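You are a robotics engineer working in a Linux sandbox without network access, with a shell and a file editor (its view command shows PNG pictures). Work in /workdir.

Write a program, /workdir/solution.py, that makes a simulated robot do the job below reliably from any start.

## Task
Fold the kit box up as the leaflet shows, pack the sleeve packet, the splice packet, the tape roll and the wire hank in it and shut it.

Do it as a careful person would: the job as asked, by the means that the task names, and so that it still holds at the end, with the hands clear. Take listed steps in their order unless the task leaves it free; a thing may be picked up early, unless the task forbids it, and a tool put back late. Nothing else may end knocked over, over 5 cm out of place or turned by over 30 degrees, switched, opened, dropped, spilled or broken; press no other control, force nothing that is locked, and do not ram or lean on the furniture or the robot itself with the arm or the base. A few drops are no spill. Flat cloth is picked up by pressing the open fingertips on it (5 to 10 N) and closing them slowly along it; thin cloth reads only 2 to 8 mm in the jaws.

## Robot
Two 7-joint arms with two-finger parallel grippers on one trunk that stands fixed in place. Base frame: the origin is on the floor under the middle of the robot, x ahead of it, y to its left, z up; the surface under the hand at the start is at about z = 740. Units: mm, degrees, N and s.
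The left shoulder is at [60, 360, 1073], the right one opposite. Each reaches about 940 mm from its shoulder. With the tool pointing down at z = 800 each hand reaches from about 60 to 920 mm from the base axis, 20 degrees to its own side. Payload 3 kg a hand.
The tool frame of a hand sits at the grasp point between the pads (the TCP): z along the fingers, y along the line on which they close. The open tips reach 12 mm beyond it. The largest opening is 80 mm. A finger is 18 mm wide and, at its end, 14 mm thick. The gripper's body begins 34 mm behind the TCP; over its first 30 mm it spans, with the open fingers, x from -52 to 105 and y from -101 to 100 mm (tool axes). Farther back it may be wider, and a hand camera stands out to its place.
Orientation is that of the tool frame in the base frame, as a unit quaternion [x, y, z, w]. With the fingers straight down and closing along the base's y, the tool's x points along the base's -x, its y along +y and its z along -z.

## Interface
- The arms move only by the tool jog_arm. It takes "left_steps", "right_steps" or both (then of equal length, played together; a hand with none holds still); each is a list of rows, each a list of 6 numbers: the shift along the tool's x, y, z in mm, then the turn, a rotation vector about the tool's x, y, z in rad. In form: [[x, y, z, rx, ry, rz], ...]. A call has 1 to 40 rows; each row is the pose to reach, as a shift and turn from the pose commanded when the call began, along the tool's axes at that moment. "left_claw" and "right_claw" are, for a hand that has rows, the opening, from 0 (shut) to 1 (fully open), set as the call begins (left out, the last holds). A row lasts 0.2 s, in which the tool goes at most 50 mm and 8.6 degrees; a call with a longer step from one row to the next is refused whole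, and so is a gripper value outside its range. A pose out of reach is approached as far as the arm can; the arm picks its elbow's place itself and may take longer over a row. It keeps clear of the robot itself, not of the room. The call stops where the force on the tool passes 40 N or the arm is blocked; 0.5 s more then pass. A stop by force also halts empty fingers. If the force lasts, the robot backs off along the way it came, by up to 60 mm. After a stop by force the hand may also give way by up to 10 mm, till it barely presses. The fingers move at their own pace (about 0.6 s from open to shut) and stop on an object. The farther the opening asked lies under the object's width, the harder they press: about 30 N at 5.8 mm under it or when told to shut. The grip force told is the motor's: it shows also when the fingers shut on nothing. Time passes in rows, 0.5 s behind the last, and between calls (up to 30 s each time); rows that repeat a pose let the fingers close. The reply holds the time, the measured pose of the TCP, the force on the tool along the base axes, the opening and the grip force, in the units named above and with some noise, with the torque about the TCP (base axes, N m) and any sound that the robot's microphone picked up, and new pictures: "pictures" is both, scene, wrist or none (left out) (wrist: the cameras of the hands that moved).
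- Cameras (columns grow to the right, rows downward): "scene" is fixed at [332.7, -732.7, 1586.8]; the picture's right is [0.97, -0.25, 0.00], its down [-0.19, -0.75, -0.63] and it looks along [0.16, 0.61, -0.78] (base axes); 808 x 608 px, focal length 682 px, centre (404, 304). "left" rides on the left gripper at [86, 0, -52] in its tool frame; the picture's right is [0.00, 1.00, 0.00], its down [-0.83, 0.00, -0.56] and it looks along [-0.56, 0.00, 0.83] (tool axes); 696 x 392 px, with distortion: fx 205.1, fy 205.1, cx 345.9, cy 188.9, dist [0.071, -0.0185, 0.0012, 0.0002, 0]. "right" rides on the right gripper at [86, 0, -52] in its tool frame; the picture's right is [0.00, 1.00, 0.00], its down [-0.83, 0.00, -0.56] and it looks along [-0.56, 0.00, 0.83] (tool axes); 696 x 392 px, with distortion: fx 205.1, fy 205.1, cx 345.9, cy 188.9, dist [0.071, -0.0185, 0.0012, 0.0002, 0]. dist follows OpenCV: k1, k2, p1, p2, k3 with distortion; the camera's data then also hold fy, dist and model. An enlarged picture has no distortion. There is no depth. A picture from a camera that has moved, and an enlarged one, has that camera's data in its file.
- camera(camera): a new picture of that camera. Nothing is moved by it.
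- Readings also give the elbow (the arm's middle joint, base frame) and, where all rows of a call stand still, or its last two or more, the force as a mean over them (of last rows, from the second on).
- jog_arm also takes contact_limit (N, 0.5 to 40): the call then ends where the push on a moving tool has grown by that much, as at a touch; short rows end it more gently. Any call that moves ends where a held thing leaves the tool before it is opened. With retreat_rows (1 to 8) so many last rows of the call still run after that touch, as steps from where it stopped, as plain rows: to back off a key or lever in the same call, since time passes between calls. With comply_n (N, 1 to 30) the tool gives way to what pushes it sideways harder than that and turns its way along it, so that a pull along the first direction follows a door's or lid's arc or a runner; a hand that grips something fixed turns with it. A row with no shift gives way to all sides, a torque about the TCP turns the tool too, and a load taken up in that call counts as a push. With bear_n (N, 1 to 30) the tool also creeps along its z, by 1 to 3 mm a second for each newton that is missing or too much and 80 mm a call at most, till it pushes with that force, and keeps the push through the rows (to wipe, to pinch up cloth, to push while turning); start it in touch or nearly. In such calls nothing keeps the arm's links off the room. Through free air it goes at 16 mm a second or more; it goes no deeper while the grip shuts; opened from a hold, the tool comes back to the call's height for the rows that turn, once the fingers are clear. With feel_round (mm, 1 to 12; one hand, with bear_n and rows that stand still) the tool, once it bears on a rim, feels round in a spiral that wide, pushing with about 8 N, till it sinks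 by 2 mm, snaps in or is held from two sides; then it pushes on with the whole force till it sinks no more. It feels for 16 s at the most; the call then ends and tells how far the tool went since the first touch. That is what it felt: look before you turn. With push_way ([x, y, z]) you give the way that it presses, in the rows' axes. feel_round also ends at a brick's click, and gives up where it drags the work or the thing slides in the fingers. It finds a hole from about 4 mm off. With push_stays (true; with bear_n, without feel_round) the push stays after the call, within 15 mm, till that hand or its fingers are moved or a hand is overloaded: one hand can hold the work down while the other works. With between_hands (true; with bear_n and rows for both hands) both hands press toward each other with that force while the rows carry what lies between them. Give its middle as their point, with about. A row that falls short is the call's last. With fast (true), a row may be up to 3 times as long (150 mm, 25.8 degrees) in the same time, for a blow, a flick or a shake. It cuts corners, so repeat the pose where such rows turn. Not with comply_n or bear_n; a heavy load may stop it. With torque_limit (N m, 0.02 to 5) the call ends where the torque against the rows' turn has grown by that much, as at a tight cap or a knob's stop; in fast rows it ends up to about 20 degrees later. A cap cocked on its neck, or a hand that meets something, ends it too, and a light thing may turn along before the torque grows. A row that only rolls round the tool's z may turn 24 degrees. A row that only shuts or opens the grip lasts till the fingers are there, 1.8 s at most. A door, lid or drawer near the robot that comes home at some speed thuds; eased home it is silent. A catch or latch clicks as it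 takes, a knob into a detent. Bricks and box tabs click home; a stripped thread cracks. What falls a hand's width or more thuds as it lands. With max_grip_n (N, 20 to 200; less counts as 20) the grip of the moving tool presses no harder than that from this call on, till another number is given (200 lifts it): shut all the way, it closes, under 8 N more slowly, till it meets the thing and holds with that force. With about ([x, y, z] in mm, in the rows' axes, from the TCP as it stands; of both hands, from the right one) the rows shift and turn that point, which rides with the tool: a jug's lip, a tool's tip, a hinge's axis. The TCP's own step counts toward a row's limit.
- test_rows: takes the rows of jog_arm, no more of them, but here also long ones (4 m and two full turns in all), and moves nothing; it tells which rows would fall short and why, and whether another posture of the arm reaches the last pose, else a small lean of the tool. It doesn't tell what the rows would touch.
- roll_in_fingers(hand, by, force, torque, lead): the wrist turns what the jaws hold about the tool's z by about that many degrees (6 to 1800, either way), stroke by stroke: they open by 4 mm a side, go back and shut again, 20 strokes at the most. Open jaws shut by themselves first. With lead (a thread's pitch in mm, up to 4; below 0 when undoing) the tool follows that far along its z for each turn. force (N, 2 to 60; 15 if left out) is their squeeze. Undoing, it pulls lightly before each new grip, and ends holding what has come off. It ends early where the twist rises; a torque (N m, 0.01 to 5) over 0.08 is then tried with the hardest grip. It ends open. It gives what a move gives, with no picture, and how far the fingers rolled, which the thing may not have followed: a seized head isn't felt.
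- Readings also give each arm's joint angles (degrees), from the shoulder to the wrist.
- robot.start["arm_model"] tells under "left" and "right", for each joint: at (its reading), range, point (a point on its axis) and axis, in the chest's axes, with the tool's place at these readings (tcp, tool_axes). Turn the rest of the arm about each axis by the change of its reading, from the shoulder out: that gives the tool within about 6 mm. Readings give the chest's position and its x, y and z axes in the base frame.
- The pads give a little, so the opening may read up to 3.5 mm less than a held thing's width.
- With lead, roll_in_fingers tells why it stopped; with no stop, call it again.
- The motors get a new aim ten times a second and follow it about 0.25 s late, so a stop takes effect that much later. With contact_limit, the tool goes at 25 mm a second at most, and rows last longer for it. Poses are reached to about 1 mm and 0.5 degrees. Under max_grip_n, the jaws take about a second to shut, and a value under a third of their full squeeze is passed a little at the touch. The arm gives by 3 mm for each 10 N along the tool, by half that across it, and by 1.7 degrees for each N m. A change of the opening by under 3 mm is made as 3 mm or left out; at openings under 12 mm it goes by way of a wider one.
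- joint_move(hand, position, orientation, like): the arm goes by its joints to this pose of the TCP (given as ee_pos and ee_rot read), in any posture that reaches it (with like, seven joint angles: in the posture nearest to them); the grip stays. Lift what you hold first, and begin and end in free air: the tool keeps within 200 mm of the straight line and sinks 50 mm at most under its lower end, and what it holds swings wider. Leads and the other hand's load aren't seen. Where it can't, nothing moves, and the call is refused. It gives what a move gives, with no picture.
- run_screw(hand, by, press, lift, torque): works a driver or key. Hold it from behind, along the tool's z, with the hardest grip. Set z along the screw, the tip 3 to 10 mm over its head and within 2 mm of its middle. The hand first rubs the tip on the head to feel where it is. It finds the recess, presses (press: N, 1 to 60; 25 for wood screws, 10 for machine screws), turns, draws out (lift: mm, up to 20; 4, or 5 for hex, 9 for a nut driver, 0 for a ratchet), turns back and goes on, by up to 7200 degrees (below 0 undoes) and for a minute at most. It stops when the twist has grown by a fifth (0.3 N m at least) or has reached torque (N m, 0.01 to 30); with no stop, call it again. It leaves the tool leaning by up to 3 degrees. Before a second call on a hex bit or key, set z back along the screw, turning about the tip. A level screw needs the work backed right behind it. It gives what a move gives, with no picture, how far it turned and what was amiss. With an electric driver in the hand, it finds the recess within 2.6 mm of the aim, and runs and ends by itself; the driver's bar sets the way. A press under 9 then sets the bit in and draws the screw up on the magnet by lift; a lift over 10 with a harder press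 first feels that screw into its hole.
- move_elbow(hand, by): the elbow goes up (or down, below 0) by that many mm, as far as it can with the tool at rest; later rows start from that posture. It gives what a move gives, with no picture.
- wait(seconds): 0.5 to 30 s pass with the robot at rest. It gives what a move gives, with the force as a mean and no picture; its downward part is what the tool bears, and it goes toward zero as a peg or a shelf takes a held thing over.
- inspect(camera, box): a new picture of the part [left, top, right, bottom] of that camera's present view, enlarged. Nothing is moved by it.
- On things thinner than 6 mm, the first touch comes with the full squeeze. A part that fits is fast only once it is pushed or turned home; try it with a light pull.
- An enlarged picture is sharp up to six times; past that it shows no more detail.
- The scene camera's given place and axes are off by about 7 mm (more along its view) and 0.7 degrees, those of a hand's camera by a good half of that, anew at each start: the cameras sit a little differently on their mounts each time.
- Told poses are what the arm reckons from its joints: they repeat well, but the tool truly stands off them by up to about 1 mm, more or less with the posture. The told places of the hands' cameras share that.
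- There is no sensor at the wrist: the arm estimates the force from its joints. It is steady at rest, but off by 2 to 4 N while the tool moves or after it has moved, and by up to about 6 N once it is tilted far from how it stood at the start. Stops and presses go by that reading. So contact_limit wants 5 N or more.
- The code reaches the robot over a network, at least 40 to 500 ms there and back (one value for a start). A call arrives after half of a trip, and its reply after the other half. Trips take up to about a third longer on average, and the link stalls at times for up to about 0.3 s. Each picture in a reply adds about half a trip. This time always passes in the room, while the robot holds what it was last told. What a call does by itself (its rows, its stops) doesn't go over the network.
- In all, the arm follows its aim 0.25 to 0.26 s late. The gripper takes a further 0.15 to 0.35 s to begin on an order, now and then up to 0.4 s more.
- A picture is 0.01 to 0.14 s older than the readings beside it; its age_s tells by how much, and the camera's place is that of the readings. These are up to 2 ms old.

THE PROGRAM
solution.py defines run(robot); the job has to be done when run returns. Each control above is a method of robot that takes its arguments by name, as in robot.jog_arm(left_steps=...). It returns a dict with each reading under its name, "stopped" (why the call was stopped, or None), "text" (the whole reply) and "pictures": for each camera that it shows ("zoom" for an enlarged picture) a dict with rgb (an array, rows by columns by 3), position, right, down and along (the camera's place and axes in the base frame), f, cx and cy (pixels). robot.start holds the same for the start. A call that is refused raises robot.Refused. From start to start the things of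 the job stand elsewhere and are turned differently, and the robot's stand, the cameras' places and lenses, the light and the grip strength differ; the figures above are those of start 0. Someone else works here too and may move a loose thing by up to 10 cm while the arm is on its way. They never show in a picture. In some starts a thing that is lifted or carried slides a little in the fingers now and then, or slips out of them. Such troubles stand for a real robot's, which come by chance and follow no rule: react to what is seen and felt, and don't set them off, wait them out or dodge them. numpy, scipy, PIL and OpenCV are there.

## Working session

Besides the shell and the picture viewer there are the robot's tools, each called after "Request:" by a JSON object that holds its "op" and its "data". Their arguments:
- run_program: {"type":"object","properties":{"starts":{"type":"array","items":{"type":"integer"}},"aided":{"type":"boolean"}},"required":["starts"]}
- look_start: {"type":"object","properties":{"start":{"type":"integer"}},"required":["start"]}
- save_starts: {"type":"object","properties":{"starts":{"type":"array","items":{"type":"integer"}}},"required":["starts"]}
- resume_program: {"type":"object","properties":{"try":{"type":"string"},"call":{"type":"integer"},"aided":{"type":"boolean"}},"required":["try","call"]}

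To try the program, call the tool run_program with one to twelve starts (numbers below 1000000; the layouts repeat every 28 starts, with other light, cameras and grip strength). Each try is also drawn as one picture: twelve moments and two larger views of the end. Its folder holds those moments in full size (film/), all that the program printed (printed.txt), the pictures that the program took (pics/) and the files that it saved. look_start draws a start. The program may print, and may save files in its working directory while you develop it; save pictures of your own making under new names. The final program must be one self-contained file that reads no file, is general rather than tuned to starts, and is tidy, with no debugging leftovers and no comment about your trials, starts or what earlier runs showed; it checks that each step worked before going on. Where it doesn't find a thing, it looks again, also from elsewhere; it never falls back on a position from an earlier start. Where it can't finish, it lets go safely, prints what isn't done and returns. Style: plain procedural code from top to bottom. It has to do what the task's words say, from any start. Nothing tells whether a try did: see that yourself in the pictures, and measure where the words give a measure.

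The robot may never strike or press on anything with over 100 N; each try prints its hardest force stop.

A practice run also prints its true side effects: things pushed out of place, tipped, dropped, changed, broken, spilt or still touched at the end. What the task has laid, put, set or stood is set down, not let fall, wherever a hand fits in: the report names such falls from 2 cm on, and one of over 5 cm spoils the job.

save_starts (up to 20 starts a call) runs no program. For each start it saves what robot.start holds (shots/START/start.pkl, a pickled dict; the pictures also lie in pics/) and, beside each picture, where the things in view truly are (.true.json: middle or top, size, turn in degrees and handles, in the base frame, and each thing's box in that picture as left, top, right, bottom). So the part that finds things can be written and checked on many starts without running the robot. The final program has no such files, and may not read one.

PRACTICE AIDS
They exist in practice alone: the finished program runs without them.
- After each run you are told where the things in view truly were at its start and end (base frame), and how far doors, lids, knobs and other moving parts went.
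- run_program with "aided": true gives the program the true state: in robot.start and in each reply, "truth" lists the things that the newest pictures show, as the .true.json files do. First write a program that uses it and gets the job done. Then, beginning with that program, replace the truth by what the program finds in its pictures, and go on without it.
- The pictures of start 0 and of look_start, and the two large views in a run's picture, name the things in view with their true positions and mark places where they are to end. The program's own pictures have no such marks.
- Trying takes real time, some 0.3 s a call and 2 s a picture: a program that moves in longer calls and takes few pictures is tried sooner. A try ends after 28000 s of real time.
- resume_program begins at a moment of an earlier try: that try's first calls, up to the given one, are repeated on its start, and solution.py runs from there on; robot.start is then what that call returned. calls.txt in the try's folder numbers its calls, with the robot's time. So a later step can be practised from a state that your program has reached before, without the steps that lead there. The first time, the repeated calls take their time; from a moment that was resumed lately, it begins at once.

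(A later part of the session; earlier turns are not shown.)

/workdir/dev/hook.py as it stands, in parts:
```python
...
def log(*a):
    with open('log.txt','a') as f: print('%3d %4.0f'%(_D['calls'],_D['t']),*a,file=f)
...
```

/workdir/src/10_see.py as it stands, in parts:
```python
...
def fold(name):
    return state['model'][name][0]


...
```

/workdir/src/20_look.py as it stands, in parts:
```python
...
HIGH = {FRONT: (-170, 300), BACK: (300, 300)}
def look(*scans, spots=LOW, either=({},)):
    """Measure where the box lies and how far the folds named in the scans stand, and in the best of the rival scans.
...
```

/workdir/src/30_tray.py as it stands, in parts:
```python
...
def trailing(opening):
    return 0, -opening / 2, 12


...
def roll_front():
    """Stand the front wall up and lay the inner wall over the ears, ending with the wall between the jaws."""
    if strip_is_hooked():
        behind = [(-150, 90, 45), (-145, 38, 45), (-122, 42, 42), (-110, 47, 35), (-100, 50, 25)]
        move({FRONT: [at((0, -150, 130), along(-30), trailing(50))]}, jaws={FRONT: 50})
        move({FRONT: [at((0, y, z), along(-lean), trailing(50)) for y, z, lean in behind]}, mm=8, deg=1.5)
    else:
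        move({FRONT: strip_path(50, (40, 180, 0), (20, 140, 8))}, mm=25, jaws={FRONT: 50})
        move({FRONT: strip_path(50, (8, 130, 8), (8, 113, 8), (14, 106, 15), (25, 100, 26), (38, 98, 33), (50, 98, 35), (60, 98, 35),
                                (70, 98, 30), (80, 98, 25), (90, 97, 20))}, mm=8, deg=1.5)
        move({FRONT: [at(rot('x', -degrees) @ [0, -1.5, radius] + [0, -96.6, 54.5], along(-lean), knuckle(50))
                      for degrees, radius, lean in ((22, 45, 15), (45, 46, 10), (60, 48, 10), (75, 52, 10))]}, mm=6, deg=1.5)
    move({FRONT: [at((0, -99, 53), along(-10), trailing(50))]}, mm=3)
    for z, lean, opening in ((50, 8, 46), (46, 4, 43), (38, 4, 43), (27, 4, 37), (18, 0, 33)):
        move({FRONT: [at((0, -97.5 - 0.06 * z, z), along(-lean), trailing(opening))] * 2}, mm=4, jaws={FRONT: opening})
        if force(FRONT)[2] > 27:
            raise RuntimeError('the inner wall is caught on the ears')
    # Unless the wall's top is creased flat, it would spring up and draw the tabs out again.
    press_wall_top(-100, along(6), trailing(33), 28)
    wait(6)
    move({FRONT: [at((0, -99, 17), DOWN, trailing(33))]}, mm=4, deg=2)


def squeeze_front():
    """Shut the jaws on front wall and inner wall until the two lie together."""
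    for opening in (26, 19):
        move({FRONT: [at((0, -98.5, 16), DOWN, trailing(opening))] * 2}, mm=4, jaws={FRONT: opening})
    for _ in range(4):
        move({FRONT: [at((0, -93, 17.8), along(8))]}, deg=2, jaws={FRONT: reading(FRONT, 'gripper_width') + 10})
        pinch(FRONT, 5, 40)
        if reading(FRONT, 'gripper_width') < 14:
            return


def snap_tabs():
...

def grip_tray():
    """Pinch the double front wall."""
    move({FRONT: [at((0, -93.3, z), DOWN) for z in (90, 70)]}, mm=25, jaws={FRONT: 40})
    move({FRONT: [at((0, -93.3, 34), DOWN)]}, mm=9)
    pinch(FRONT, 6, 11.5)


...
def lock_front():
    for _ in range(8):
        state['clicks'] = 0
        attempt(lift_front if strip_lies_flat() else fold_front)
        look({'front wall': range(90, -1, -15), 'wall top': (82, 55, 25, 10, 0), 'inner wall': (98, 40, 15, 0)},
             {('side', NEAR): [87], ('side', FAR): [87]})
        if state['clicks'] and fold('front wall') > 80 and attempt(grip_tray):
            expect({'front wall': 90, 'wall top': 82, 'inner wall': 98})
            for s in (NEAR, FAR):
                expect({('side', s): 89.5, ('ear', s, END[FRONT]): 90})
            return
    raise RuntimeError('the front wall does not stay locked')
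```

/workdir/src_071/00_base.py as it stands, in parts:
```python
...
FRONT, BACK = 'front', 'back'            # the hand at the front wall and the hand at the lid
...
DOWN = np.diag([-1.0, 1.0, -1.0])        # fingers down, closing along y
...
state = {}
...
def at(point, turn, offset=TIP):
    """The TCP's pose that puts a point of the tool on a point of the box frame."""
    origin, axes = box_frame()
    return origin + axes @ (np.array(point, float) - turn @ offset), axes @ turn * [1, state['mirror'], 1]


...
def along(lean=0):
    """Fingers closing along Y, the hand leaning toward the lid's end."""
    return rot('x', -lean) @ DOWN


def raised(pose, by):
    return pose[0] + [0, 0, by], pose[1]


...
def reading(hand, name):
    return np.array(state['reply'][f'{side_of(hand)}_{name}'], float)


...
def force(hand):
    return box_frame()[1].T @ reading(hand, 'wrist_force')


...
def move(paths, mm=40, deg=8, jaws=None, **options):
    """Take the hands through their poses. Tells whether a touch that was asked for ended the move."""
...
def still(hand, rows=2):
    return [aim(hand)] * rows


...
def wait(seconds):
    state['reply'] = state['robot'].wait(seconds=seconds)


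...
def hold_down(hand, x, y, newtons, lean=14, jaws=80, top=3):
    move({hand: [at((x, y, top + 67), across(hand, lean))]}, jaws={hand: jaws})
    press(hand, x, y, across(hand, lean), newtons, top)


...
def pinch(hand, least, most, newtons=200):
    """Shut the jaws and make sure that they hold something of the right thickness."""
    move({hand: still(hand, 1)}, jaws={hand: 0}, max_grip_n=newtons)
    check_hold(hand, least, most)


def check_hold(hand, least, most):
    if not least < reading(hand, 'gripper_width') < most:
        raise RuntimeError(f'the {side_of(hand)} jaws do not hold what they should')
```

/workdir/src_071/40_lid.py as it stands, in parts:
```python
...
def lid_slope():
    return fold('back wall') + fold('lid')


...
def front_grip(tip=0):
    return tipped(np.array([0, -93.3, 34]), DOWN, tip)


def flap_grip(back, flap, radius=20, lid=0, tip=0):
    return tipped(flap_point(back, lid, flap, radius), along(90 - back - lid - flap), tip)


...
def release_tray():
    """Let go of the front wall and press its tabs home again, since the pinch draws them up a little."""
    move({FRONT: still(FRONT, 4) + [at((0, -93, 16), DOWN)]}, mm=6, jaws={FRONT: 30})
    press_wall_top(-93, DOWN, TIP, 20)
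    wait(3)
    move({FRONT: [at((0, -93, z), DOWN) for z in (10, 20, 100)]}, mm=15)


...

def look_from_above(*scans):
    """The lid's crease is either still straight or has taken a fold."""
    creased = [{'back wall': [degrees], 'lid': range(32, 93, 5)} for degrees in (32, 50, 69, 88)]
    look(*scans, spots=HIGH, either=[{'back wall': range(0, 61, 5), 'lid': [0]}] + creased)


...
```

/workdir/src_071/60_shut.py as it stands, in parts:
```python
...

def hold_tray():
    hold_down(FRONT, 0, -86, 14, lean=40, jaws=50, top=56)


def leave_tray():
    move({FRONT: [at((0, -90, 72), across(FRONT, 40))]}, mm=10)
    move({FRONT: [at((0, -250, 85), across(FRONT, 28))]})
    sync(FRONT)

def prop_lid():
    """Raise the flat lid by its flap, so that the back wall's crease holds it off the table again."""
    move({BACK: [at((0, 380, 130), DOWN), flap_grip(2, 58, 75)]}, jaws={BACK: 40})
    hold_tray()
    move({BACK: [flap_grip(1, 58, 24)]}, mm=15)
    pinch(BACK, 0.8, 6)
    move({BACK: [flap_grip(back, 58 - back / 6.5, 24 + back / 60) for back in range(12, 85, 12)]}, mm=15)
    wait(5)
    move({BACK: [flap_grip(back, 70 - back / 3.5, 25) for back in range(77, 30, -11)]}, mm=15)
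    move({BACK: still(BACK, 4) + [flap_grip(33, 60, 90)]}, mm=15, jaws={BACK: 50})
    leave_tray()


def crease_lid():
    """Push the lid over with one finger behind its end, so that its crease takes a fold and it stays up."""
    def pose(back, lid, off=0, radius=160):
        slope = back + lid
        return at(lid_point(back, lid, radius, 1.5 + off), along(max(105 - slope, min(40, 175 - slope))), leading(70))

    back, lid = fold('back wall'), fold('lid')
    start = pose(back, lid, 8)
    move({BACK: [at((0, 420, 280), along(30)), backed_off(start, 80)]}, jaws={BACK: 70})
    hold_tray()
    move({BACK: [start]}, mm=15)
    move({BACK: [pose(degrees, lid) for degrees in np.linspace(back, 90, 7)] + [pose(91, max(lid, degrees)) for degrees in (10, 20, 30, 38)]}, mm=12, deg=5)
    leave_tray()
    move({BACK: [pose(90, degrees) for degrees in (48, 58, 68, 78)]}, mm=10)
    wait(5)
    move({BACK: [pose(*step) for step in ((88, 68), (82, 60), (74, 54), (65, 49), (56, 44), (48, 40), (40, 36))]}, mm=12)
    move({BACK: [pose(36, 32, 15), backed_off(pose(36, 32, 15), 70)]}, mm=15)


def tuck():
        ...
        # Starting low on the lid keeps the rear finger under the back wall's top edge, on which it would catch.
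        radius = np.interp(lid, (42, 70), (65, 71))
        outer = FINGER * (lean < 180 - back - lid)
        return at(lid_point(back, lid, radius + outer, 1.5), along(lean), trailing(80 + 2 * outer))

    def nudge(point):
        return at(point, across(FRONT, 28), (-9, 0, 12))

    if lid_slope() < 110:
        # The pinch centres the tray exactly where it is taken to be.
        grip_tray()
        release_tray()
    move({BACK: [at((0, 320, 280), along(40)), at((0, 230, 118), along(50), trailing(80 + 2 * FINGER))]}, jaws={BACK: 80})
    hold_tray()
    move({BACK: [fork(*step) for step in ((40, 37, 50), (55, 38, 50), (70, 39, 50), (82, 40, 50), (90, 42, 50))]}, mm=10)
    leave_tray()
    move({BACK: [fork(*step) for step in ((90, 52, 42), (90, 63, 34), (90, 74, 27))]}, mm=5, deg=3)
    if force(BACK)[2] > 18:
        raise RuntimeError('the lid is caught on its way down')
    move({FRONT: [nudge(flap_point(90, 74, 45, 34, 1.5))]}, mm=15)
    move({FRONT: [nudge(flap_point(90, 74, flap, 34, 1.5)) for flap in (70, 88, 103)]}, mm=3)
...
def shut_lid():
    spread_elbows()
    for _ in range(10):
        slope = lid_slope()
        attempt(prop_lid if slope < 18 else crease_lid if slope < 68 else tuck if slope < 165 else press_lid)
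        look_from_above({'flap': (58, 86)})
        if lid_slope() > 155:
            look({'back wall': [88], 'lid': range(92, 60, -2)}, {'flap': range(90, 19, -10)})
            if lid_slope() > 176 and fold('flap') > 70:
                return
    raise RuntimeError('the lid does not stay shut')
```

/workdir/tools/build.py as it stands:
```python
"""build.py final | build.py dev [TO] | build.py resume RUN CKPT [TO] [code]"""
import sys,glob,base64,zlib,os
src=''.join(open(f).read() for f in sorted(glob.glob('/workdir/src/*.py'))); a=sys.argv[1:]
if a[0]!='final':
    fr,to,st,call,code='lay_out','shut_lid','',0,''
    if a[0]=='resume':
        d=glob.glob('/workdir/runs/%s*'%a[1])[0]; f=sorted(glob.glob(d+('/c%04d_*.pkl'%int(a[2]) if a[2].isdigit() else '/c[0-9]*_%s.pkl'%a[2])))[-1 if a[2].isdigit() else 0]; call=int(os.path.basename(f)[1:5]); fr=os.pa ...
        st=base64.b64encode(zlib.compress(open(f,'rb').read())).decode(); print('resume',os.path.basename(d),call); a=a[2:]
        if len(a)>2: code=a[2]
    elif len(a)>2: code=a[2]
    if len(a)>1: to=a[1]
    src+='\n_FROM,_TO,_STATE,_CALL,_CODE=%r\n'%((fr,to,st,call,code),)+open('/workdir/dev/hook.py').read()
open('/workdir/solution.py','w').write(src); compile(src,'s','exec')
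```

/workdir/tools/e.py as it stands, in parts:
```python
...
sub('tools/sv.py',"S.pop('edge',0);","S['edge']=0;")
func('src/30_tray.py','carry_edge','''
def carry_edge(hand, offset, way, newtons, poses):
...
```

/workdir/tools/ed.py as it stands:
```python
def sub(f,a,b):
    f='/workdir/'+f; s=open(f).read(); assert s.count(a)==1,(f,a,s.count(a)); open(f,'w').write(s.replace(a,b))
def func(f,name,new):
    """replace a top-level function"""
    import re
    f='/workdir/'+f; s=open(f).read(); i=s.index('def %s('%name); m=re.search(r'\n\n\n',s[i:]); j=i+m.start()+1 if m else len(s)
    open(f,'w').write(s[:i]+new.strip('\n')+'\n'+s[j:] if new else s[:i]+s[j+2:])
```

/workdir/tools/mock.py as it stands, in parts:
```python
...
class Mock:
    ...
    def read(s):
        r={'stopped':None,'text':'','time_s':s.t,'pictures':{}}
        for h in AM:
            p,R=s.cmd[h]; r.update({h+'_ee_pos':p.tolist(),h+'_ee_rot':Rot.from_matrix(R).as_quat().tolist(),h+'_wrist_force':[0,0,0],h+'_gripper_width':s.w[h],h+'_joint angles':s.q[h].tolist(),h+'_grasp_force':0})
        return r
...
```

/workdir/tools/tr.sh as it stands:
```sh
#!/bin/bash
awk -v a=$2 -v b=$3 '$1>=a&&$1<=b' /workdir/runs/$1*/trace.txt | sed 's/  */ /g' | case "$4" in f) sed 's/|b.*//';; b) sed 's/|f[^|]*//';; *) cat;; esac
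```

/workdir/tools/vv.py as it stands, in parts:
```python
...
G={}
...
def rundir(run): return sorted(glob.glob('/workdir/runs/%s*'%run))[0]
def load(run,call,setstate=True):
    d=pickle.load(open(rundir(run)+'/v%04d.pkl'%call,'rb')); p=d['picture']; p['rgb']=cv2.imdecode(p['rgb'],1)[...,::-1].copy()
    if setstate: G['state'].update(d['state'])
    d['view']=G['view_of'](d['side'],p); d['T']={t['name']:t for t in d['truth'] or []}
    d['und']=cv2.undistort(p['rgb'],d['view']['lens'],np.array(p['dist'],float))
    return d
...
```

```bash
cd /workdir; python - <<'E'
import glob,re
for f in sorted(glob.glob('runs/06[67]*/trace.txt')+glob.glob('runs/07*/trace.txt')):
    L=[l for l in open(f)]
    for i,l in enumerate(L):
        m=re.search(r'roll_front.*\|f \[\S+ (\S+) (\S+)\] F\[\S+ (\S+) (\S+)\] w(\S+)',l)
        if m and 45<float(m[5])<48.4 and 53<float(m[2])<59:
            o=[]
            for k in L[i-1:i+5]:
                m=re.search(r'roll_front(.*)\|f \[\S+ (\S+) (\S+)\] F\[\S+ (\S+) (\S+)\] w(\S+)',k)
                if m: o.append('%.0f:%s/%s'%(float(m[3]),m[4],m[5]))
            print(f[5:8],f[14:17],' '.join(o))
E
bash tools/tr.sh 074_start184 270 316 f | cut -d' ' -f1,3- | grep -v " press " | cut -c1-70 | paste - - | head -24
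```

```text
066 113 60:-8/7 56:3/7 52:1/11 47:-5/18 30:-2/6 20:-4/5
066 149 60:-6/7 57:4/11 52:3/10 48:2/17 29:1/2 20:-1/5
066 50/ 59:-1/6 54:2/6 49:3/6 40:1/5 30:0/6 19:-1/4
067 112 59:-4/6 55:2/7 51:4/10 41:1/4 29:1/3 20:1/6
067 114 57:0/0 53:1/-1 47:-1/0 40:0/-1 28:-1/0 18:-2/0
067 114 59:-6/6 55:0/5 51:1/7 42:-1/4 30:0/3 20:-3/3
067 116 60:-6/6 56:2/6 51:3/7 42:0/5 30:2/4 20:0/6
067 119 61:-7/5 56:0/7 52:1/10 42:-1/4 37:-2/17 36:0/-1
067 119 59:-2/3 57:-3/9 50:1/6 42:-1/4 30:1/2 21:-3/5
067 61/ 59:-7/8 56:2/6 52:2/11 41:0/3 30:1/5 20:-3/6
071 120 58:-1/-1 53:0/0 48:-1/-2 39:0/-2 29:0/-1 18:0/-1
071 120 60:-5/6 56:2/4 52:2/7 42:-1/3 31:-1/3 21:-6/5
071 123 60:-5/6 56:2/6 52:4/8 42:1/5 31:1/3 19:-1/2
071 127 60:-5/6 56:0/5 51:3/7 41:-2/4 30:-1/4 20:-2/6
071 136 61:-9/5 57:0/6 53:1/10 47:-3/16 31:-1/5 21:-3/4
071 146 60:-10/6 56:1/6 52:1/10 41:0/5 30:0/4 20:1/5
071 154 60:-5/8 58:5/10 52:5/10 47:2/17 29:2/3 19:2/4
073 123 60:-4/5 55:2/6 52:4/9 43:0/3 30:1/4 19:0/2
074 184 60:-5/7 58:2/11 56:2/21 56:2/21
074 184 58:-2/1 54:-1/1 48:-1/1 41:0/3 36:-2/18 26:-8/19
074 185 60:-7/8 56:0/7 52:3/9 42:0/5 31:0/5 22:-2/8
074 187 60:-7/6 56:2/5 52:2/7 41:0/4 30:-1/4 20:-1/4
074 189 61:-6/4 57:2/6 52:2/6 43:0/4 31:2/3 21:-1/4
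075 184 60:-5/6 56:3/7 52:3/9 43:-1/6 32:-2/8 24:0/0
270 roll_front |f [-0.1 -128.3 142.6] F[0 0 0] w49.9 	271 roll_front |f [-0.3 -77.9 60.9] F[-1 -1 0] w50.2 
272 roll_front |f [-0.0 -75.1 58.3] F[1 -2 1] w50.6 	273 roll_front |f [-0.4 -77.9 53.6] F[0 -1 1] w46.7 
274 roll_front |f [0.3 -79.4 48.4] F[-2 -1 1] w43.2 	275 roll_front |f [-0.2 -79.2 40.7] F[-1 0 3] w43.4 
276 roll_front |f [0.6 -81.0 35.6] F[-4 -2 18] w42.2 	277 roll_front |f [0.8 -84.5 25.7] F[-3 -8 19] w42.9 
278 press_wall_top |f [0.8 -85.4 11.9] F[-3 -7 20] w38.9 	279 press_wall_top |f [0.8 -85.5 11.6] F[-6 -10 28] w38.9 
280 press_wall_top |f [0.8 -85.6 11.4] F[-5 -10 32] w38.9 	281 roll_front |f [0.8 -85.9 11.0] F[-4 -10 30] w38.9 
282 roll_front |f [0.5 -86.6 16.1] F[1 -7 -1] w39.0 	283 fold_front |f [-0.1 -82.6 16.9] F[0 1 -2] w38.2 
284 squeeze_front |f [-0.2 -85.5 15.5] F[0 1 -1] w38.1 	285 squeeze_front |f [-0.1 -89.3 15.6] F[2 1 -1] w37.6 
286 squeeze_front |f [0.6 -93.3 19.1] F[2 2 2] w47.7 	287 pinch |f [0.5 -93.4 18.2] F[2 1 0] w36.2 
288 squeeze_front |f [0.8 -92.7 18.9] F[2 2 2] w46.1 	289 pinch |f [0.5 -93.3 18.0] F[1 1 -1] w35.4 
290 squeeze_front |f [0.5 -92.7 18.8] F[1 2 2] w45.3 	291 pinch |f [-0.0 -93.9 18.2] F[1 1 -1] w34.7 
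292 squeeze_front |f [0.5 -93.2 18.9] F[2 2 1] w44.6 	293 pinch |f [0.9 -93.1 18.1] F[1 2 -1] w34.2 
297 snap_tabs |f [-0.2 -106.6 18.0] F[1 18 -1] w32.2 	298 snap_tabs |f [0.9 -102.7 12.1] F[-1 -2 11] w29.4 
299 press_wall_top |f [0.9 -102.6 12.0] F[0 -1 11] w29.4 	300 press_wall_top |f [0.9 -101.8 11.8] F[-3 -3 18] w29.3 
301 press_wall_top |f [1.0 -101.4 11.7] F[-4 -1 23] w29.1 	302 snap_tabs |f [-0.1 -100.7 17.2] F[4 5 -2] w29.1 
303 snap_tabs |f [0.1 -107.3 18.0] F[2 21 -1] w29.1 	304 snap_tabs |f [0.7 -105.3 12.3] F[-1 -6 13] w29.0 
305 press_wall_top |f [0.7 -105.1 12.4] F[-1 -6 13] w29.0 	306 press_wall_top |f [0.7 -104.9 12.2] F[-3 -6 20] w29.0 
307 press_wall_top |f [0.7 -104.7 12.2] F[-4 -7 26] w29.0 	308 snap_tabs |f [-0.0 -104.1 17.6] F[2 0 -1] w29.0 
309 snap_tabs |f [0.0 -110.4 18.3] F[2 16 -1] w29.1 	310 snap_tabs |f [1.3 -108.1 12.3] F[0 -6 12] w29.0 
311 press_wall_top |f [1.1 -107.8 12.3] F[0 -6 12] w29.0 	312 press_wall_top |f [1.3 -107.2 12.3] F[-2 -6 19] w28.8 
313 press_wall_top |f [1.1 -106.1 11.9] F[-3 -6 24] w28.6 	314 snap_tabs |f [0.6 -105.5 17.9] F[4 3 -1] w28.6 
315 snap_tabs |f [-0.7 -92.5 75.2] F[1 1 -1] w59.7 	316 ease_off |f [-0.4 -92.5 75.5] F[1 2 0] w59.7 
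```

```bash
cd /workdir/tools; python - <<'E'
from ed import *
f='src/30_tray.py'
sub(f,"trailing(opening))] * 2}, mm=4, jaws={FRONT: opening})\n        if force(FRONT)[2] > 27:","trailing(opening))] * 2}, mm=2.5, deg=2, jaws={FRONT: opening})\n        if force(FRONT)[2] > (18 if z > 40 else 27):")
sub(f,'''        if reading(FRONT, 'gripper_width') < 14:
            return
''','''        if reading(FRONT, 'gripper_width') < 14:
            return
    check_hold(FRONT, 5, 22)
''')
sub(f,"    for _ in range(8):\n        state['clicks']","    for _ in range(10):\n        state['clicks']")
f='src/60_shut.py'
func(f,'hold_tray','''def hold_tray():
    if lid_slope() < 110:
        # Jaws that all but shut on the front wall put the tray exactly where it is taken to be.
        straddle_front()
        move({FRONT: still(FRONT, 4)}, jaws={FRONT: 12})
        move({FRONT: still(FRONT, 3) + [raised(front_grip(), 70)]}, mm=15, jaws={FRONT: 40})
    hold_down(FRONT, 0, -87, 14, lean=40, jaws=50, top=56)
''')
sub(f,'''    if lid_slope() < 110:
        # The pinch centres the tray exactly where it is taken to be.
        grip_tray()
        release_tray()
''','')
sub(f,'''    """Raise the flat lid by its flap, so that the back wall's crease holds it off the table again."""
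    move({BACK: [at((0, 380, 130), DOWN), flap_grip(2, 58, 75)]}, jaws={BACK: 40})
    hold_tray()
    move({BACK: [flap_grip(1, 58, 24)]}, mm=15)
    pinch(BACK, 0.8, 6)
    move({BACK: [flap_grip(back, 58 - back / 6.5, 24 + back / 60) for back in range(12, 85, 12)]}, mm=15)
    wait(5)
''','''    """Raise the lid by its flap, so that the back wall's crease holds it off the table again."""
    slope = lid_slope() if lid_slope() > 5 else 1
    move({BACK: [at((0, 380, 130 + 4 * slope), DOWN), flap_grip(slope + 1, 58, 75)]}, jaws={BACK: 38 + 2 * slope})
    hold_tray()
    move({BACK: [flap_grip(slope, 58, 24)]}, mm=15)
    pinch(BACK, 0.8, 6)
    move({BACK: [flap_grip(back, 58 - back / 6.5, 24 + back / 60) for back in np.linspace(slope, 84, 8)]}, mm=15)
    wait(5 + slope / 2)
''')
sub(f,"look_from_above({'flap': (58, 86)})","look_from_above()")
f='src/40_lid.py'
func(f,'look_from_above','''def look_from_above(*scans):
    """The lid's crease is either still straight or has taken a fold."""
    creased = [{'back wall': [degrees], 'lid': range(32, 93, 5), 'flap': (58, 86)} for degrees in (32, 50, 69, 88)]
    look(*scans, spots=HIGH, either=[{'back wall': range(0, 61, 4), 'lid': [0], 'flap': [58]}] + creased)
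''')
f='src/30_tray.py'
func(f,'grip_tray','''def straddle_front():
    move({FRONT: [at((0, -93.3, z), DOWN) for z in (90, 70)]}, mm=25, jaws={FRONT: 40})
    move({FRONT: [at((0, -93.3, 34), DOWN)]}, mm=9)


def grip_tray():
    """Pinch the double front wall."""
    straddle_front()
    pinch(FRONT, 6, 11.5)
''')
E
cat > lk.py <<'E'
"""replay the lid looks of shut_lid with the present code"""
from vv import *
import time,re
for r in sorted(glob.glob('/workdir/runs/*')):
    r=r[14:]
    if not any(r.startswith(a) for a in sys.argv[1:]): continue
    L=open(rundir(r)+'/log.txt').read().split('\n'); o=[]
    for i,l in enumerate(L):
        if re.match(r'\s*\d+\s+\d+ look ',l) and re.search('prop_lid|crease_lid|tuck|let_go|press_lid',L[i-1]) and ' pack ' in '\n'.join(L[:i]):
            c=int(l.split()[0]); D=[load(r,k) for k in (c-1,c)]; it=iter([d['view'] for d in D]*3); t=time.time()
            G.update(move=lambda *a,**k:0,sync=lambda *a:0,snapshot=lambda h:next(it)); p=G['state']['model']['place'].copy(); G['look_from_above']()
            T={**D[0]['T'],**D[1]['T']}; m=G['state']['model']
            o.append('%s|%s %s %.0fs'%(','.join('%.0f'%G['fold'](k) for k in('back wall','lid','flap')),','.join('%.0f'%T['kit box '+k]['now'] for k in('back wall','lid','lid flap') if 'kit box '+k in T),(m['place']-p).round()[:2].astype(int),time.time()-t))
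    print(r[:3],r[9:],' ; '.join(o))
E
python lk.py 066 067 071 074
```

```text
066 113 23,-1,56|-1,58 [0 2] 1s ; 48,48,55|45,58 [0 1] 1s ; 85,92,86|94,86 [1 1] 5s
066 149 21,-0,62|-1,59 [0 0] 1s ; 50,46,59|45,59 [0 0] 1s ; 90,92,86|93,87 [0 0] 1s
066 50 24,-2,66|-1,58 [1 0] 5s ; 52,44,58|44,58 [0 1] 1s ; 87,92,86|94,86 [-1  2] 5s
066 61 
067 112 22,-1,64|-1,59 [ 1 -5] 1s ; 50,45,59|45,59 [ 0 -2] 1s ; 51,52,56|52,50,59 [1 4] 5s ; 51,54,56|52,52,59 [2 4] 1s ; 48,56,54|52,59 [ -1 -41] 1s ; 51,54,56|52,52,59 [1 5] 5s ; 90,92,86|88,94,86 [4 3] 5s
067 114 24,0,50|-1,59 [ 1 -1] 1s ; 48,47,58|45,59 [0 0] 1s ; 89,92,86|93,86 [ 0 -1] 1s
067 116 23,2,57|-1,59 [ 0 -1] 1s ; 51,44,58|45,58 [0 2] 5s ; 87,92,86|88,94,86 [ 0 -1] 5s
067 119 21,1,58|-1,59 [ 1 -2] 1s ; 52,45,59|46,59 [0 3] 5s ; 89,92,86|94,86 [1 1] 5s
067 146 
067 61 
071 120 23,-2,62|-1,58 [0 0] 1s ; 51,45,58|45,58 [1 2] 1s ; 90,92,86|93,87 [0 1] 1s
071 123 23,2,54|-1,59 [ 0 -1] 1s ; 36,34,50|32,47 [0 1] 1s ; 88,92,86|93,86 [1 1] 1s
071 127 22,3,58|-1,59 [1 0] 1s ; 48,47,56|45,59 [ 0 -2] 1s ; 89,92,86|88,93,86 [ 0 -1] 1s
071 136 24,-0,50|-1,59 [ 1 -1] 5s ; 52,44,59|45,59 [0 4] 3s ; 89,92,86|93,87 [0 0] 5s
071 146 23,-1,54|-1,59 [ 0 -2] 5s ; 49,48,56|46,59 [0 0] 5s ; 85,91,86|93,87 [ 1 -1] 5s
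071 154 24,-1,54|-1,59 [ 0 -1] 1s ; 48,47,57|45,59 [ 0 -2] 1s ; 88,92,86|88,93,86 [ 0 -1] 1s
074 184 24,-1,62| [1 0] 1s ; 51,45,57| [ 0 -1] 1s ; 88,92,86| [-1  0] 1s
074 185 11,3,57| [ 0 -5] 1s ; 0,-1,50| [  1 -33] 1s ; 18,3,56| [ 0 -1] 3s ; 49,47,58| [0 0] 1s ; 91,92,86| [0 2] 1s
074 186 
074 187 24,1,64| [ 1 -1] 5s ; 52,44,59| [0 2] 6s ; 91,92,86| [1 4] 6s
074 189 23,-0,53| [ 1 -1] 1s ; 52,44,59| [0 4] 1s ; 91,92,86| [0 0] 1s
074 191 
```

```bash
cd /workdir/tools; python - <<'E'
from ed import *
f='src/60_shut.py'
sub(f,"along(max(105 - slope, min(40, 175 - slope)))","along(np.interp(slope, (23, 65, 135, 175), (82, 40, 40, 0)))")
sub(f,"    back, lid = fold('back wall'), fold('lid')\n    start","    lid = fold('lid')\n    back = max(fold('back wall'), 19.5 - lid)\n    start")
E
cd ..; python tools/build.py dev
```

```text
(no output)
```

Request:
{"op": "run_program", "data": {"starts": [186,191,193,194,195,169], "aided": true}}

```text
start 186: the program ran to its end; ended at 1175 s after 572 calls; force stops 0; side effects: none; picture: runs/076_start186/film.png
truly, at the start (base frame, mm): kit box middle [486.0, -84.0, 741.0], turned 2.0 degrees; sleeve packet middle [384.0, -433.0, 750.0], turned 86.0 degrees; kit box inside top [486.0, -83.0, 743.0], turned 2.0 degrees; splice packet middle [675.0, -423.0, 750.0], turned -77.0 degrees; tape roll middle [556.0, 377.0, 749.0], turned 62.0 degrees; wire hank middle [334.0, 357.0, 750.0], turned 144.0 degrees; kit box lid middle [476.0, 157.0, 741.0], turned to 0.0 degrees (shut 90.0, open 0.0); kit box right lid wing middle [584.0, 164.0, 741.0], turned to 0.0 degrees (shut 90.0, open 0.0); kit box lid flap middle [472.0, 270.0, 741.0], turned to 0.0 degrees (shut 90.0, open 0.0); kit box back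 wall middle [481.0, 39.0, 741.0], turned to -0.0 degrees (shut 90.0, open 0.0); kit box left lid wing middle [368.0, 156.0, 741.0], turned to 0.0 degrees (shut 90.0, open 0.0); kit box right back ear middle [599.0, 42.0, 741.0], turned to 0.0 degrees (shut 90.0, open 0.0); kit box left back ear middle [363.0, 33.0, 741.0], turned to 0.0 degrees (shut 90.0, open 0.0); kit box inner wall middle [493.0, -267.0, 741.0], turned to -0.0 degrees (shut 90.0, open 0.0); kit box wall top middle [492.0, -238.0, 741.0], turned to -0.0 degrees (shut 90.0, open 0.0); kit box front wall middle [490.0, -208.0, 741.0], turned to -0.0 degrees (shut 90.0, open 0.0)
truly, at the end (base frame, mm): kit box wall top middle [469.0, -167.0, 795.0], turned to 89.7 degrees (shut 90.0, open 0.0); kit box front wall middle [469.0, -171.0, 768.0], turned to 89.5 degrees (shut 90.0, open 0.0); kit box inner wall middle [469.0, -164.0, 768.0], turned to 89.6 degrees (shut 90.0, open 0.0); kit box lid flap middle [469.0, -159.0, 767.0], turned to 85.9 degrees (shut 90.0, open 0.0); kit box back wall middle [469.0, 24.0, 768.0], turned to 87.7 degrees (shut 90.0, open 0.0); kit box lid middle [469.0, -67.0, 792.0], turned to 93.9 degrees (shut 90.0, open 0.0); kit box right lid wing middle [557.0, -69.0, 771.0], turned to 88.7 degrees (shut 90.0, open 0.0); kit box left lid wing middle [381.0, -70.0, 771.0], turned to 88.4 degrees (shut 90.0, open 0.0); kit box right side middle [561.0, -73.0, 768.0], turned to 89.5 degrees (shut 90.0, open 0.0); kit box left side middle [377.0, -74.0, 768.0], turned to 89.6 degrees (shut 90.0, open 0.0); leaflet middle [774.0, -35.0, 873.0], turned -103.0 degrees
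truly, parts that move: kit box lid turns from 90 (shut) to 0 (open) degrees: 0 at the start, -2.6 to 93.9 on the way, 93.9 at the end; kit box right lid wing turns from 90 (shut) to 0 (open) degrees: 0 at the start, 0 to 153.2 on the way, 88.7 at the end; kit box lid flap turns from 90 (shut) to 0 (open) degrees: 0 at the start, -12.9 to 100.3 on the way, 85.9 at the end; kit box back wall turns from 90 (shut) to 0 (open) degrees: -0 at the start, -1.1 to 89.3 on the way, 87.7 at the end; kit box left lid wing turns from 90 (shut) to 0 (open) degrees: 0 at the start, 0 to 152.3 on the way, 88.4 at the end; kit box right back ear turns from 90 (shut) to 0 (open) degrees: 0 at the start, -3.5 to 147.4 on the way, 89.5 at the end; kit box left back ear turns from 90 (shut) to 0 (open) degrees: 0 at the start, -14.3 to 152.3 on the way, 89.5 at the end; kit box inner wall turns from 90 (shut) to 0 (open) degrees: -0 at the start, -1.5 to 108.6 on the way, 89.6 at the end
The kit box is folded, packed and shut.

start 191: the program ran to its end; ended at 1344 s after 583 calls; force stops 0; side effects: none; picture: runs/076_start191/film.png
truly, at the start (base frame, mm): kit box middle [470.0, 61.0, 741.0], turned -28.0 degrees; sleeve packet middle [465.0, -250.0, 750.0], turned 45.0 degrees; kit box inside top [470.0, 63.0, 743.0], turned -28.0 degrees; splice packet middle [697.0, -274.0, 750.0], turned -164.0 degrees; tape roll middle [397.0, 446.0, 749.0], turned -84.0 degrees; wire hank middle [510.0, 474.0, 750.0], turned -25.0 degrees; kit box right front ear middle [515.0, -103.0, 741.0], turned to -0.0 degrees (shut 90.0, open 0.0); kit box left lid wing middle [491.0, 328.0, 741.0], turned to 0.0 degrees (shut 90.0, open 0.0); kit box front wall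 middle [411.0, -48.0, 741.0], turned to -0.0 degrees (shut 90.0, open 0.0); kit box wall top middle [397.0, -74.0, 741.0], turned to 0.0 degrees (shut 90.0, open 0.0); kit box inner wall middle [383.0, -100.0, 741.0], turned to 0.0 degrees (shut 90.0, open 0.0); kit box right side middle [574.0, 5.0, 741.0], turned to 0.0 degrees (shut 90.0, open 0.0); kit box lid middle [584.0, 274.0, 741.0], turned to 0.0 degrees (shut 90.0, open 0.0); kit box left back ear middle [424.0, 225.0, 741.0], turned to 0.0 degrees (shut 90.0, open 0.0); kit box lid flap middle [638.0, 373.0, 741.0], turned to 0.0 degrees (shut 90.0, open 0.0); kit box back wall middle [528.0, 170.0, 741.0], turned to -0.0 degrees (shut 90.0, open 0.0)
truly, at the end (base frame, mm): kit box wall top middle [516.0, -168.0, 795.0], turned to 90.0 degrees (shut 90.0, open 0.0); kit box front wall middle [516.0, -171.0, 768.0], turned to 89.5 degrees (shut 90.0, open 0.0); kit box inner wall middle [516.0, -164.0, 768.0], turned to 89.2 degrees (shut 90.0, open 0.0); kit box lid flap middle [516.0, -160.0, 769.0], turned to 86.4 degrees (shut 90.0, open 0.0); kit box back wall middle [513.0, 23.0, 768.0], turned to 87.7 degrees (shut 90.0, open 0.0); kit box lid middle [515.0, -67.0, 793.0], turned to 93.4 degrees (shut 90.0, open 0.0); kit box right lid wing middle [602.0, -69.0, 772.0], turned to 88.5 degrees (shut 90.0, open 0.0); kit box left lid wing middle [427.0, -72.0, 772.0], turned to 89.4 degrees (shut 90.0, open 0.0); kit box right side middle [606.0, -73.0, 768.0], turned to 89.4 degrees (shut 90.0, open 0.0); kit box left side middle [423.0, -76.0, 768.0], turned to 89.5 degrees (shut 90.0, open 0.0); leaflet middle [846.0, 37.0, 873.0], turned -98.0 degrees; parts bin middle [875.0, -375.0, 777.0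], turned -88.0 degrees
truly, parts that move: kit box right front ear turns from 90 (shut) to 0 (open) degrees: -0 at the start, -4.1 to 148.3 on the way, 89.6 at the end; kit box left lid wing turns from 90 (shut) to 0 (open) degrees: 0 at the start, 0 to 153.7 on the way, 89.4 at the end; kit box front wall turns from 90 (shut) to 0 (open) degrees: -0 at the start, -2 to 91.9 on the way, 89.5 at the end; kit box wall top turns from 90 (shut) to 0 (open) degrees: 0 at the start, 0 to 97.1 on the way, 90 at the end; kit box inner wall turns from 90 (shut) to 0 (open) degrees: 0 at the start, 0 to 108.7 on the way, 89.2 at the end; kit box right side turns from 90 (shut) to 0 (open) degrees: 0 at the start, 0 to 137.4 on the way, 89.4 at the end; kit box lid turns from 90 (shut) to 0 (open) degrees: 0 at the start, -2.3 to 93.4 on the way, 93.4 at the end; kit box left back ear turns from 90 (shut) to 0 (open) degrees: 0 at the start, -14.5 to 151.2 on the way, 89.5 at the end
The kit box is folded, packed and shut.

start 193: the program ran to its end; ended at 1446 s after 664 calls; force stops 2, the hardest at 45 N; side effects: none; picture: runs/076_start193/film.png
truly, at the start (base frame, mm): kit box middle [476.0, -2.0, 741.0], turned 5.0 degrees; sleeve packet middle [543.0, -301.0, 750.0], turned -64.0 degrees; kit box inside top [476.0, 0.0, 743.0], turned 5.0 degrees; splice packet middle [677.0, -384.0, 750.0], turned 132.0 degrees; tape roll middle [597.0, 404.0, 749.0], turned 5.0 degrees; wire hank middle [464.0, 444.0, 750.0], turned -168.0 degrees; kit box right front ear middle [605.0, -113.0, 741.0], turned to -0.0 degrees (shut 90.0, open 0.0); kit box inner wall middle [493.0, -183.0, 741.0], turned to 0.0 degrees (shut 90.0, open 0.0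); kit box wall top middle [490.0, -154.0, 741.0], turned to -0.0 degrees (shut 90.0, open 0.0); kit box front wall middle [487.0, -124.0, 741.0], turned to -0.0 degrees (shut 90.0, open 0.0); kit box lid middle [454.0, 239.0, 741.0], turned to 0.0 degrees (shut 90.0, open 0.0); kit box right lid wing middle [561.0, 252.0, 741.0], turned to 0.0 degrees (shut 90.0, open 0.0); kit box right side middle [594.0, 9.0, 741.0], turned to 0.0 degrees (shut 90.0, open 0.0); kit box lid flap middle [444.0, 352.0, 741.0], turned to 0.0 degrees (shut 90.0, open 0.0); kit box back wall middle [465.0, 121.0, 741.0], turned to -0.0 degrees (shut 90.0, open 0.0); kit box left lid wing middle [346.0, 232.0, 741.0], turned to 0.0 degrees (shut 90.0, open 0.0)
truly, at the end (base frame, mm): kit box middle [536.0, -76.0, 741.0], turned 1.0 degrees; kit box wall top middle [537.0, -169.0, 795.0], turned to 88.9 degrees (shut 90.0, open 0.0); kit box front wall middle [537.0, -173.0, 768.0], turned to 89.5 degrees (shut 90.0, open 0.0); kit box inner wall middle [537.0, -166.0, 769.0], turned to 90.3 degrees (shut 90.0, open 0.0); kit box lid flap middle [537.0, -161.0, 769.0], turned to 86.4 degrees (shut 90.0, open 0.0); kit box back wall middle [535.0, 22.0, 768.0], turned to 87.7 degrees (shut 90.0, open 0.0); kit box lid middle [536.0, -69.0, 793.0], turned to 93.4 degrees (shut 90.0, open 0.0); kit box right lid wing middle [623.0, -71.0, 772.0], turned to 89.0 degrees (shut 90.0, open 0.0); kit box left lid wing middle [448.0, -73.0, 772.0], turned to 88.4 degrees (shut 90.0, open 0.0); kit box right side middle [627.0, -75.0, 768.0], turned to 89.5 degrees (shut 90.0, open 0.0); kit box left side middle [444.0, -77.0, 768.0], turned to 89.5 degrees (shut 90.0, open 0.0); leaflet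 middle [838.0, 123.0, 873.0], turned -78.0 degrees
truly, parts that move: kit box right front ear turns from 90 (shut) to 0 (open) degrees: -0 at the start, -4.9 to 148.3 on the way, 89.6 at the end; kit box inner wall turns from 90 (shut) to 0 (open) degrees: 0 at the start, -0.4 to 110.2 on the way, 90.3 at the end; kit box wall top turns from 90 (shut) to 0 (open) degrees: -0 at the start, -0 to 89.1 on the way, 88.9 at the end; kit box front wall turns from 90 (shut) to 0 (open) degrees: -0 at the start, -2.7 to 92.2 on the way, 89.5 at the end; kit box lid turns from 90 (shut) to 0 (open) degrees: 0 at the start, -2.9 to 93.4 on the way, 93.4 at the end; kit box right lid wing turns from 90 (shut) to 0 (open) degrees: 0 at the start, 0 to 153.2 on the way, 89 at the end; kit box right side turns from 90 (shut) to 0 (open) degrees: 0 at the start, -0.1 to 137.9 on the way, 89.5 at the end; kit box lid flap turns from 90 (shut) to 0 (open) degrees: 0 at the start, -20.1 to 99.6 on the way, 86.4 at the end
The kit box is folded, packed and shut.

start 194: the program ran to its end; ended at 1336 s after 623 calls; force stops 3, the hardest at 47 N; side effects: none; picture: runs/076_start194/film.png
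truly, at the start (base frame, mm): kit box middle [490.0, -22.0, 741.0], turned 12.0 degrees; sleeve packet middle [551.0, -308.0, 750.0], turned -59.0 degrees; kit box inside top [490.0, -20.0, 743.0], turned 12.0 degrees; splice packet middle [692.0, -336.0, 750.0], turned 64.0 degrees; tape roll middle [728.0, 259.0, 749.0], turned 144.0 degrees; wire hank middle [694.0, 444.0, 750.0], turned -65.0 degrees; kit box right lid wing middle [543.0, 240.0, 741.0], turned to 0.0 degrees (shut 90.0, open 0.0); kit box inner wall middle [529.0, -200.0, 741.0], turned to 0.0 degrees (shut 90.0, open 0.0); kit box wall top middle [523.0, -171.0, 741.0], turned to -0.0 degrees (shut 90.0, open 0.0); kit box lid middle [439.0, 214.0, 741.0], turned to 0.0 degrees (shut 90.0, open 0.0); kit box front wall middle [517.0, -142.0, 741.0], turned to -0.0 degrees (shut 90.0, open 0.0); kit box left front ear middle [401.0, -167.0, 741.0], turned to -0.0 degrees (shut 90.0, open 0.0); kit box right back ear middle [579.0, 123.0, 741.0], turned to 0.0 degrees (shut 90.0, open 0.0); kit box back wall middle [464.0, 99.0, 741.0], turned to -0.0 degrees (shut 90.0, open 0.0); kit box lid flap middle [414.0, 325.0, 741.0], turned to 0.0 degrees (shut 90.0, open 0.0); kit box left lid wing middle [333.0, 194.0, 741.0], turned to 0.0 degrees (shut 90.0, open 0.0)
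truly, at the end (base frame, mm): kit box wall top middle [505.0, -164.0, 795.0], turned to 78.2 degrees (shut 90.0, open 0.0); kit box front wall middle [505.0, -168.0, 768.0], turned to 89.6 degrees (shut 90.0, open 0.0); kit box inner wall middle [505.0, -161.0, 770.0], turned to 100.8 degrees (shut 90.0, open 0.0); kit box back wall middle [505.0, 27.0, 768.0], turned to 87.7 degrees (shut 90.0, open 0.0); kit box lid middle [505.0, -64.0, 791.0], turned to 94.3 degrees (shut 90.0, open 0.0); kit box left lid wing middle [418.0, -66.0, 770.0], turned to 89.4 degrees (shut 90.0, open 0.0); kit box left side middle [413.0, -71.0, 768.0], turned to 89.6 degrees (shut 90.0, open 0.0); kit box right lid wing middle [592.0, -67.0, 770.0], turned to 89.5 degrees (shut 90.0, open 0.0); kit box right side middle [597.0, -71.0, 768.0], turned to 89.6 degrees (shut 90.0, open 0.0); leaflet middle [830.0, -43.0, 873.0], turned -81.0 degrees
truly, parts that move: kit box right lid wing turns from 90 (shut) to 0 (open) degrees: 0 at the start, 0 to 154 on the way, 89.5 at the end; kit box inner wall turns from 90 (shut) to 0 (open) degrees: 0 at the start, 0 to 121.5 on the way, 100.8 at the end; kit box wall top turns from 90 (shut) to 0 (open) degrees: -0 at the start, -0.9 to 80.1 on the way, 78.2 at the end; kit box lid turns from 90 (shut) to 0 (open) degrees: 0 at the start, -1.8 to 94.3 on the way, 94.3 at the end; kit box front wall turns from 90 (shut) to 0 (open) degrees: -0 at the start, -3.2 to 92.3 on the way, 89.6 at the end; kit box left front ear turns from 90 (shut) to 0 (open) degrees: -0 at the start, -10.4 to 151.2 on the way, 89.6 at the end; kit box right back ear turns from 90 (shut) to 0 (open) degrees: 0 at the start, -5.7 to 147.7 on the way, 89.8 at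 the end; kit box back wall turns from 90 (shut) to 0 (open) degrees: -0 at the start, -4.4 to 90.1 on the way, 87.7 at the end
The kit box is folded, packed and shut.

start 195: the program ran to its end; ended at 1108 s after 564 calls; force stops 0; side effects: none; picture: runs/076_start195/film.png
truly, at the start (base frame, mm): kit box middle [660.0, -97.0, 741.0], turned 5.0 degrees; sleeve packet middle [646.0, -527.0, 750.0], turned -8.0 degrees; kit box inside top [660.0, -95.0, 743.0], turned 5.0 degrees; splice packet middle [772.0, -469.0, 750.0], turned -58.0 degrees; tape roll middle [700.0, 423.0, 749.0], turned 7.0 degrees; wire hank middle [549.0, 406.0, 750.0], turned 16.0 degrees; kit box left lid wing middle [531.0, 138.0, 741.0], turned to 0.0 degrees (shut 90.0, open 0.0); kit box lid flap middle [629.0, 257.0, 741.0], turned to 0.0 degrees (shut 90.0, open 0.0); kit box lid middle [639.0, 144.0, 741.0], turned to 0.0 degrees (shut 90.0, open 0.0); kit box left front ear middle [553.0, -229.0, 741.0], turned to -0.0 degrees (shut 90.0, open 0.0); kit box left back ear middle [532.0, 15.0, 741.0], turned to 0.0 degrees (shut 90.0, open 0.0); kit box wall top middle [674.0, -249.0, 741.0], turned to -0.0 degrees (shut 90.0, open 0.0); kit box inner wall middle [676.0, -279.0, 741.0], turned to -0.0 degrees (shut 90.0, open 0.0); kit box front wall middle [671.0, -220.0, 741.0], turned to -0.0 degrees (shut 90.0, open 0.0); kit box left side middle [542.0, -107.0, 741.0], turned to 0.0 degrees (shut 90.0, open 0.0); kit box back wall middle [649.0, 26.0, 741.0], turned to -0.0 degrees (shut 90.0, open 0.0)
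truly, at the end (base frame, mm): kit box wall top middle [559.0, -174.0, 795.0], turned to 90.4 degrees (shut 90.0, open 0.0); kit box front wall middle [559.0, -177.0, 768.0], turned to 89.5 degrees (shut 90.0, open 0.0); kit box lid flap middle [559.0, -165.0, 770.0], turned to 86.6 degrees (shut 90.0, open 0.0); kit box inner wall middle [559.0, -170.0, 768.0], turned to 88.9 degrees (shut 90.0, open 0.0); kit box back wall middle [558.0, 18.0, 768.0], turned to 87.6 degrees (shut 90.0, open 0.0); kit box lid middle [559.0, -73.0, 793.0], turned to 93.1 degrees (shut 90.0, open 0.0); kit box left lid wing middle [472.0, -77.0, 772.0], turned to 88.9 degrees (shut 90.0, open 0.0); kit box right lid wing middle [647.0, -76.0, 772.0], turned to 88.3 degrees (shut 90.0, open 0.0); kit box left side middle [467.0, -81.0, 768.0], turned to 89.4 degrees (shut 90.0, open 0.0); kit box right side middle [651.0, -80.0, 768.0], turned to 89.4 degrees (shut 90.0, open 0.0); leaflet middle [915.0, 14.0, 873.0], turned -87.0 degrees
truly, parts that move: kit box left lid wing turns from 90 (shut) to 0 (open) degrees: 0 at the start, 0 to 153.5 on the way, 88.9 at the end; kit box lid flap turns from 90 (shut) to 0 (open) degrees: 0 at the start, -11.4 to 100.1 on the way, 86.6 at the end; kit box lid turns from 90 (shut) to 0 (open) degrees: 0 at the start, -2.2 to 93.1 on the way, 93.1 at the end; kit box left front ear turns from 90 (shut) to 0 (open) degrees: -0 at the start, -8.2 to 152.3 on the way, 89.6 at the end; kit box left back ear turns from 90 (shut) to 0 (open) degrees: 0 at the start, -8.4 to 151.3 on the way, 89.5 at the end; kit box wall top turns from 90 (shut) to 0 (open) degrees: -0 at the start, -0.2 to 96.5 on the way, 90.4 at the end; kit box inner wall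 turns from 90 (shut) to 0 (open) degrees: -0 at the start, -0.2 to 108 on the way, 88.9 at the end; kit box front wall turns from 90 (shut) to 0 (open) degrees: -0 at the start, -0.7 to 92.7 on the way, 89.5 at the end
The kit box is folded, packed and shut.

start 169: the program ran to its end; ended at 1128 s after 559 calls; force stops 1, the hardest at 42 N; side effects: none; picture: runs/076_start169/film.png
truly, at the start (base frame, mm): kit box middle [559.0, 43.0, 741.0], turned 174.0 degrees; sleeve packet middle [747.0, -366.0, 750.0], turned 81.0 degrees; kit box inside top [559.0, 41.0, 743.0], turned 174.0 degrees; splice packet middle [531.0, -458.0, 750.0], turned -159.0 degrees; tape roll middle [604.0, 347.0, 749.0], turned -108.0 degrees; wire hank middle [592.0, 471.0, 750.0], turned 151.0 degrees; kit box lid middle [533.0, -197.0, 741.0], turned to 0.0 degrees (shut 90.0, open 0.0); kit box lid flap middle [521.0, -310.0, 741.0], turned to 0.0 degrees (shut 90.0, open 0.0); kit box right lid wing middle [426.0, -189.0, 741.0], turned to 0.0 degrees (shut 90.0, open 0.0); kit box left lid wing middle [640.0, -212.0, 741.0], turned to 0.0 degrees (shut 90.0, open 0.0); kit box inner wall middle [579.0, 224.0, 741.0], turned to -0.0 degrees (shut 90.0, open 0.0); kit box back wall middle [546.0, -80.0, 741.0], turned to -0.0 degrees (shut 90.0, open 0.0); kit box wall top middle [575.0, 195.0, 741.0], turned to -0.0 degrees (shut 90.0, open 0.0); kit box front wall middle [572.0, 165.0, 741.0], turned to -0.0 degrees (shut 90.0, open 0.0); kit box left front ear middle [690.0, 152.0, 741.0], turned to -0.0 degrees (shut 90.0, open 0.0); kit box right back ear middle [429.0, -66.0, 741.0], turned to 0.0 degrees (shut 90.0, open 0.0)
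truly, at the end (base frame, mm): kit box wall top middle [542.0, 171.0, 795.0], turned to 89.8 degrees (shut 90.0, open 0.0); kit box front wall middle [542.0, 174.0, 768.0], turned to 89.5 degrees (shut 90.0, open 0.0); kit box inner wall middle [542.0, 167.0, 768.0], turned to 89.4 degrees (shut 90.0, open 0.0); kit box lid flap middle [542.0, 163.0, 767.0], turned to 85.8 degrees (shut 90.0, open 0.0); kit box back wall middle [538.0, -20.0, 768.0], turned to 87.7 degrees (shut 90.0, open 0.0); kit box lid middle [540.0, 70.0, 792.0], turned to 94.0 degrees (shut 90.0, open 0.0); kit box left lid wing middle [627.0, 71.0, 771.0], turned to 89.4 degrees (shut 90.0, open 0.0); kit box right lid wing middle [452.0, 75.0, 771.0], turned to 88.2 degrees (shut 90.0, open 0.0); kit box left side middle [632.0, 75.0, 768.0], turned to 89.6 degrees (shut 90.0, open 0.0); kit box right side middle [448.0, 80.0, 768.0], turned to 89.6 degrees (shut 90.0, open 0.0); leaflet middle [902.0, 18.0, 873.0], turned -84.0 degrees
truly, parts that move: kit box lid turns from 90 (shut) to 0 (open) degrees: 0 at the start, -1.9 to 94 on the way, 94 at the end; kit box lid flap turns from 90 (shut) to 0 (open) degrees: 0 at the start, -12.1 to 99.8 on the way, 85.8 at the end; kit box right lid wing turns from 90 (shut) to 0 (open) degrees: 0 at the start, 0 to 151.3 on the way, 88.2 at the end; kit box left lid wing turns from 90 (shut) to 0 (open) degrees: 0 at the start, -0.2 to 154.5 on the way, 89.4 at the end; kit box inner wall turns from 90 (shut) to 0 (open) degrees: -0 at the start, -0 to 108.7 on the way, 89.4 at the end; kit box back wall turns from 90 (shut) to 0 (open) degrees: -0 at the start, -1 to 90.1 on the way, 87.7 at the end; kit box wall top turns from 90 (shut)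 to 0 (open) degrees: -0 at the start, -0.1 to 96.5 on the way, 89.8 at the end; kit box front wall turns from 90 (shut) to 0 (open) degrees: -0 at the start, -4.2 to 93.3 on the way, 89.5 at the end
The kit box is folded, packed and shut.
```

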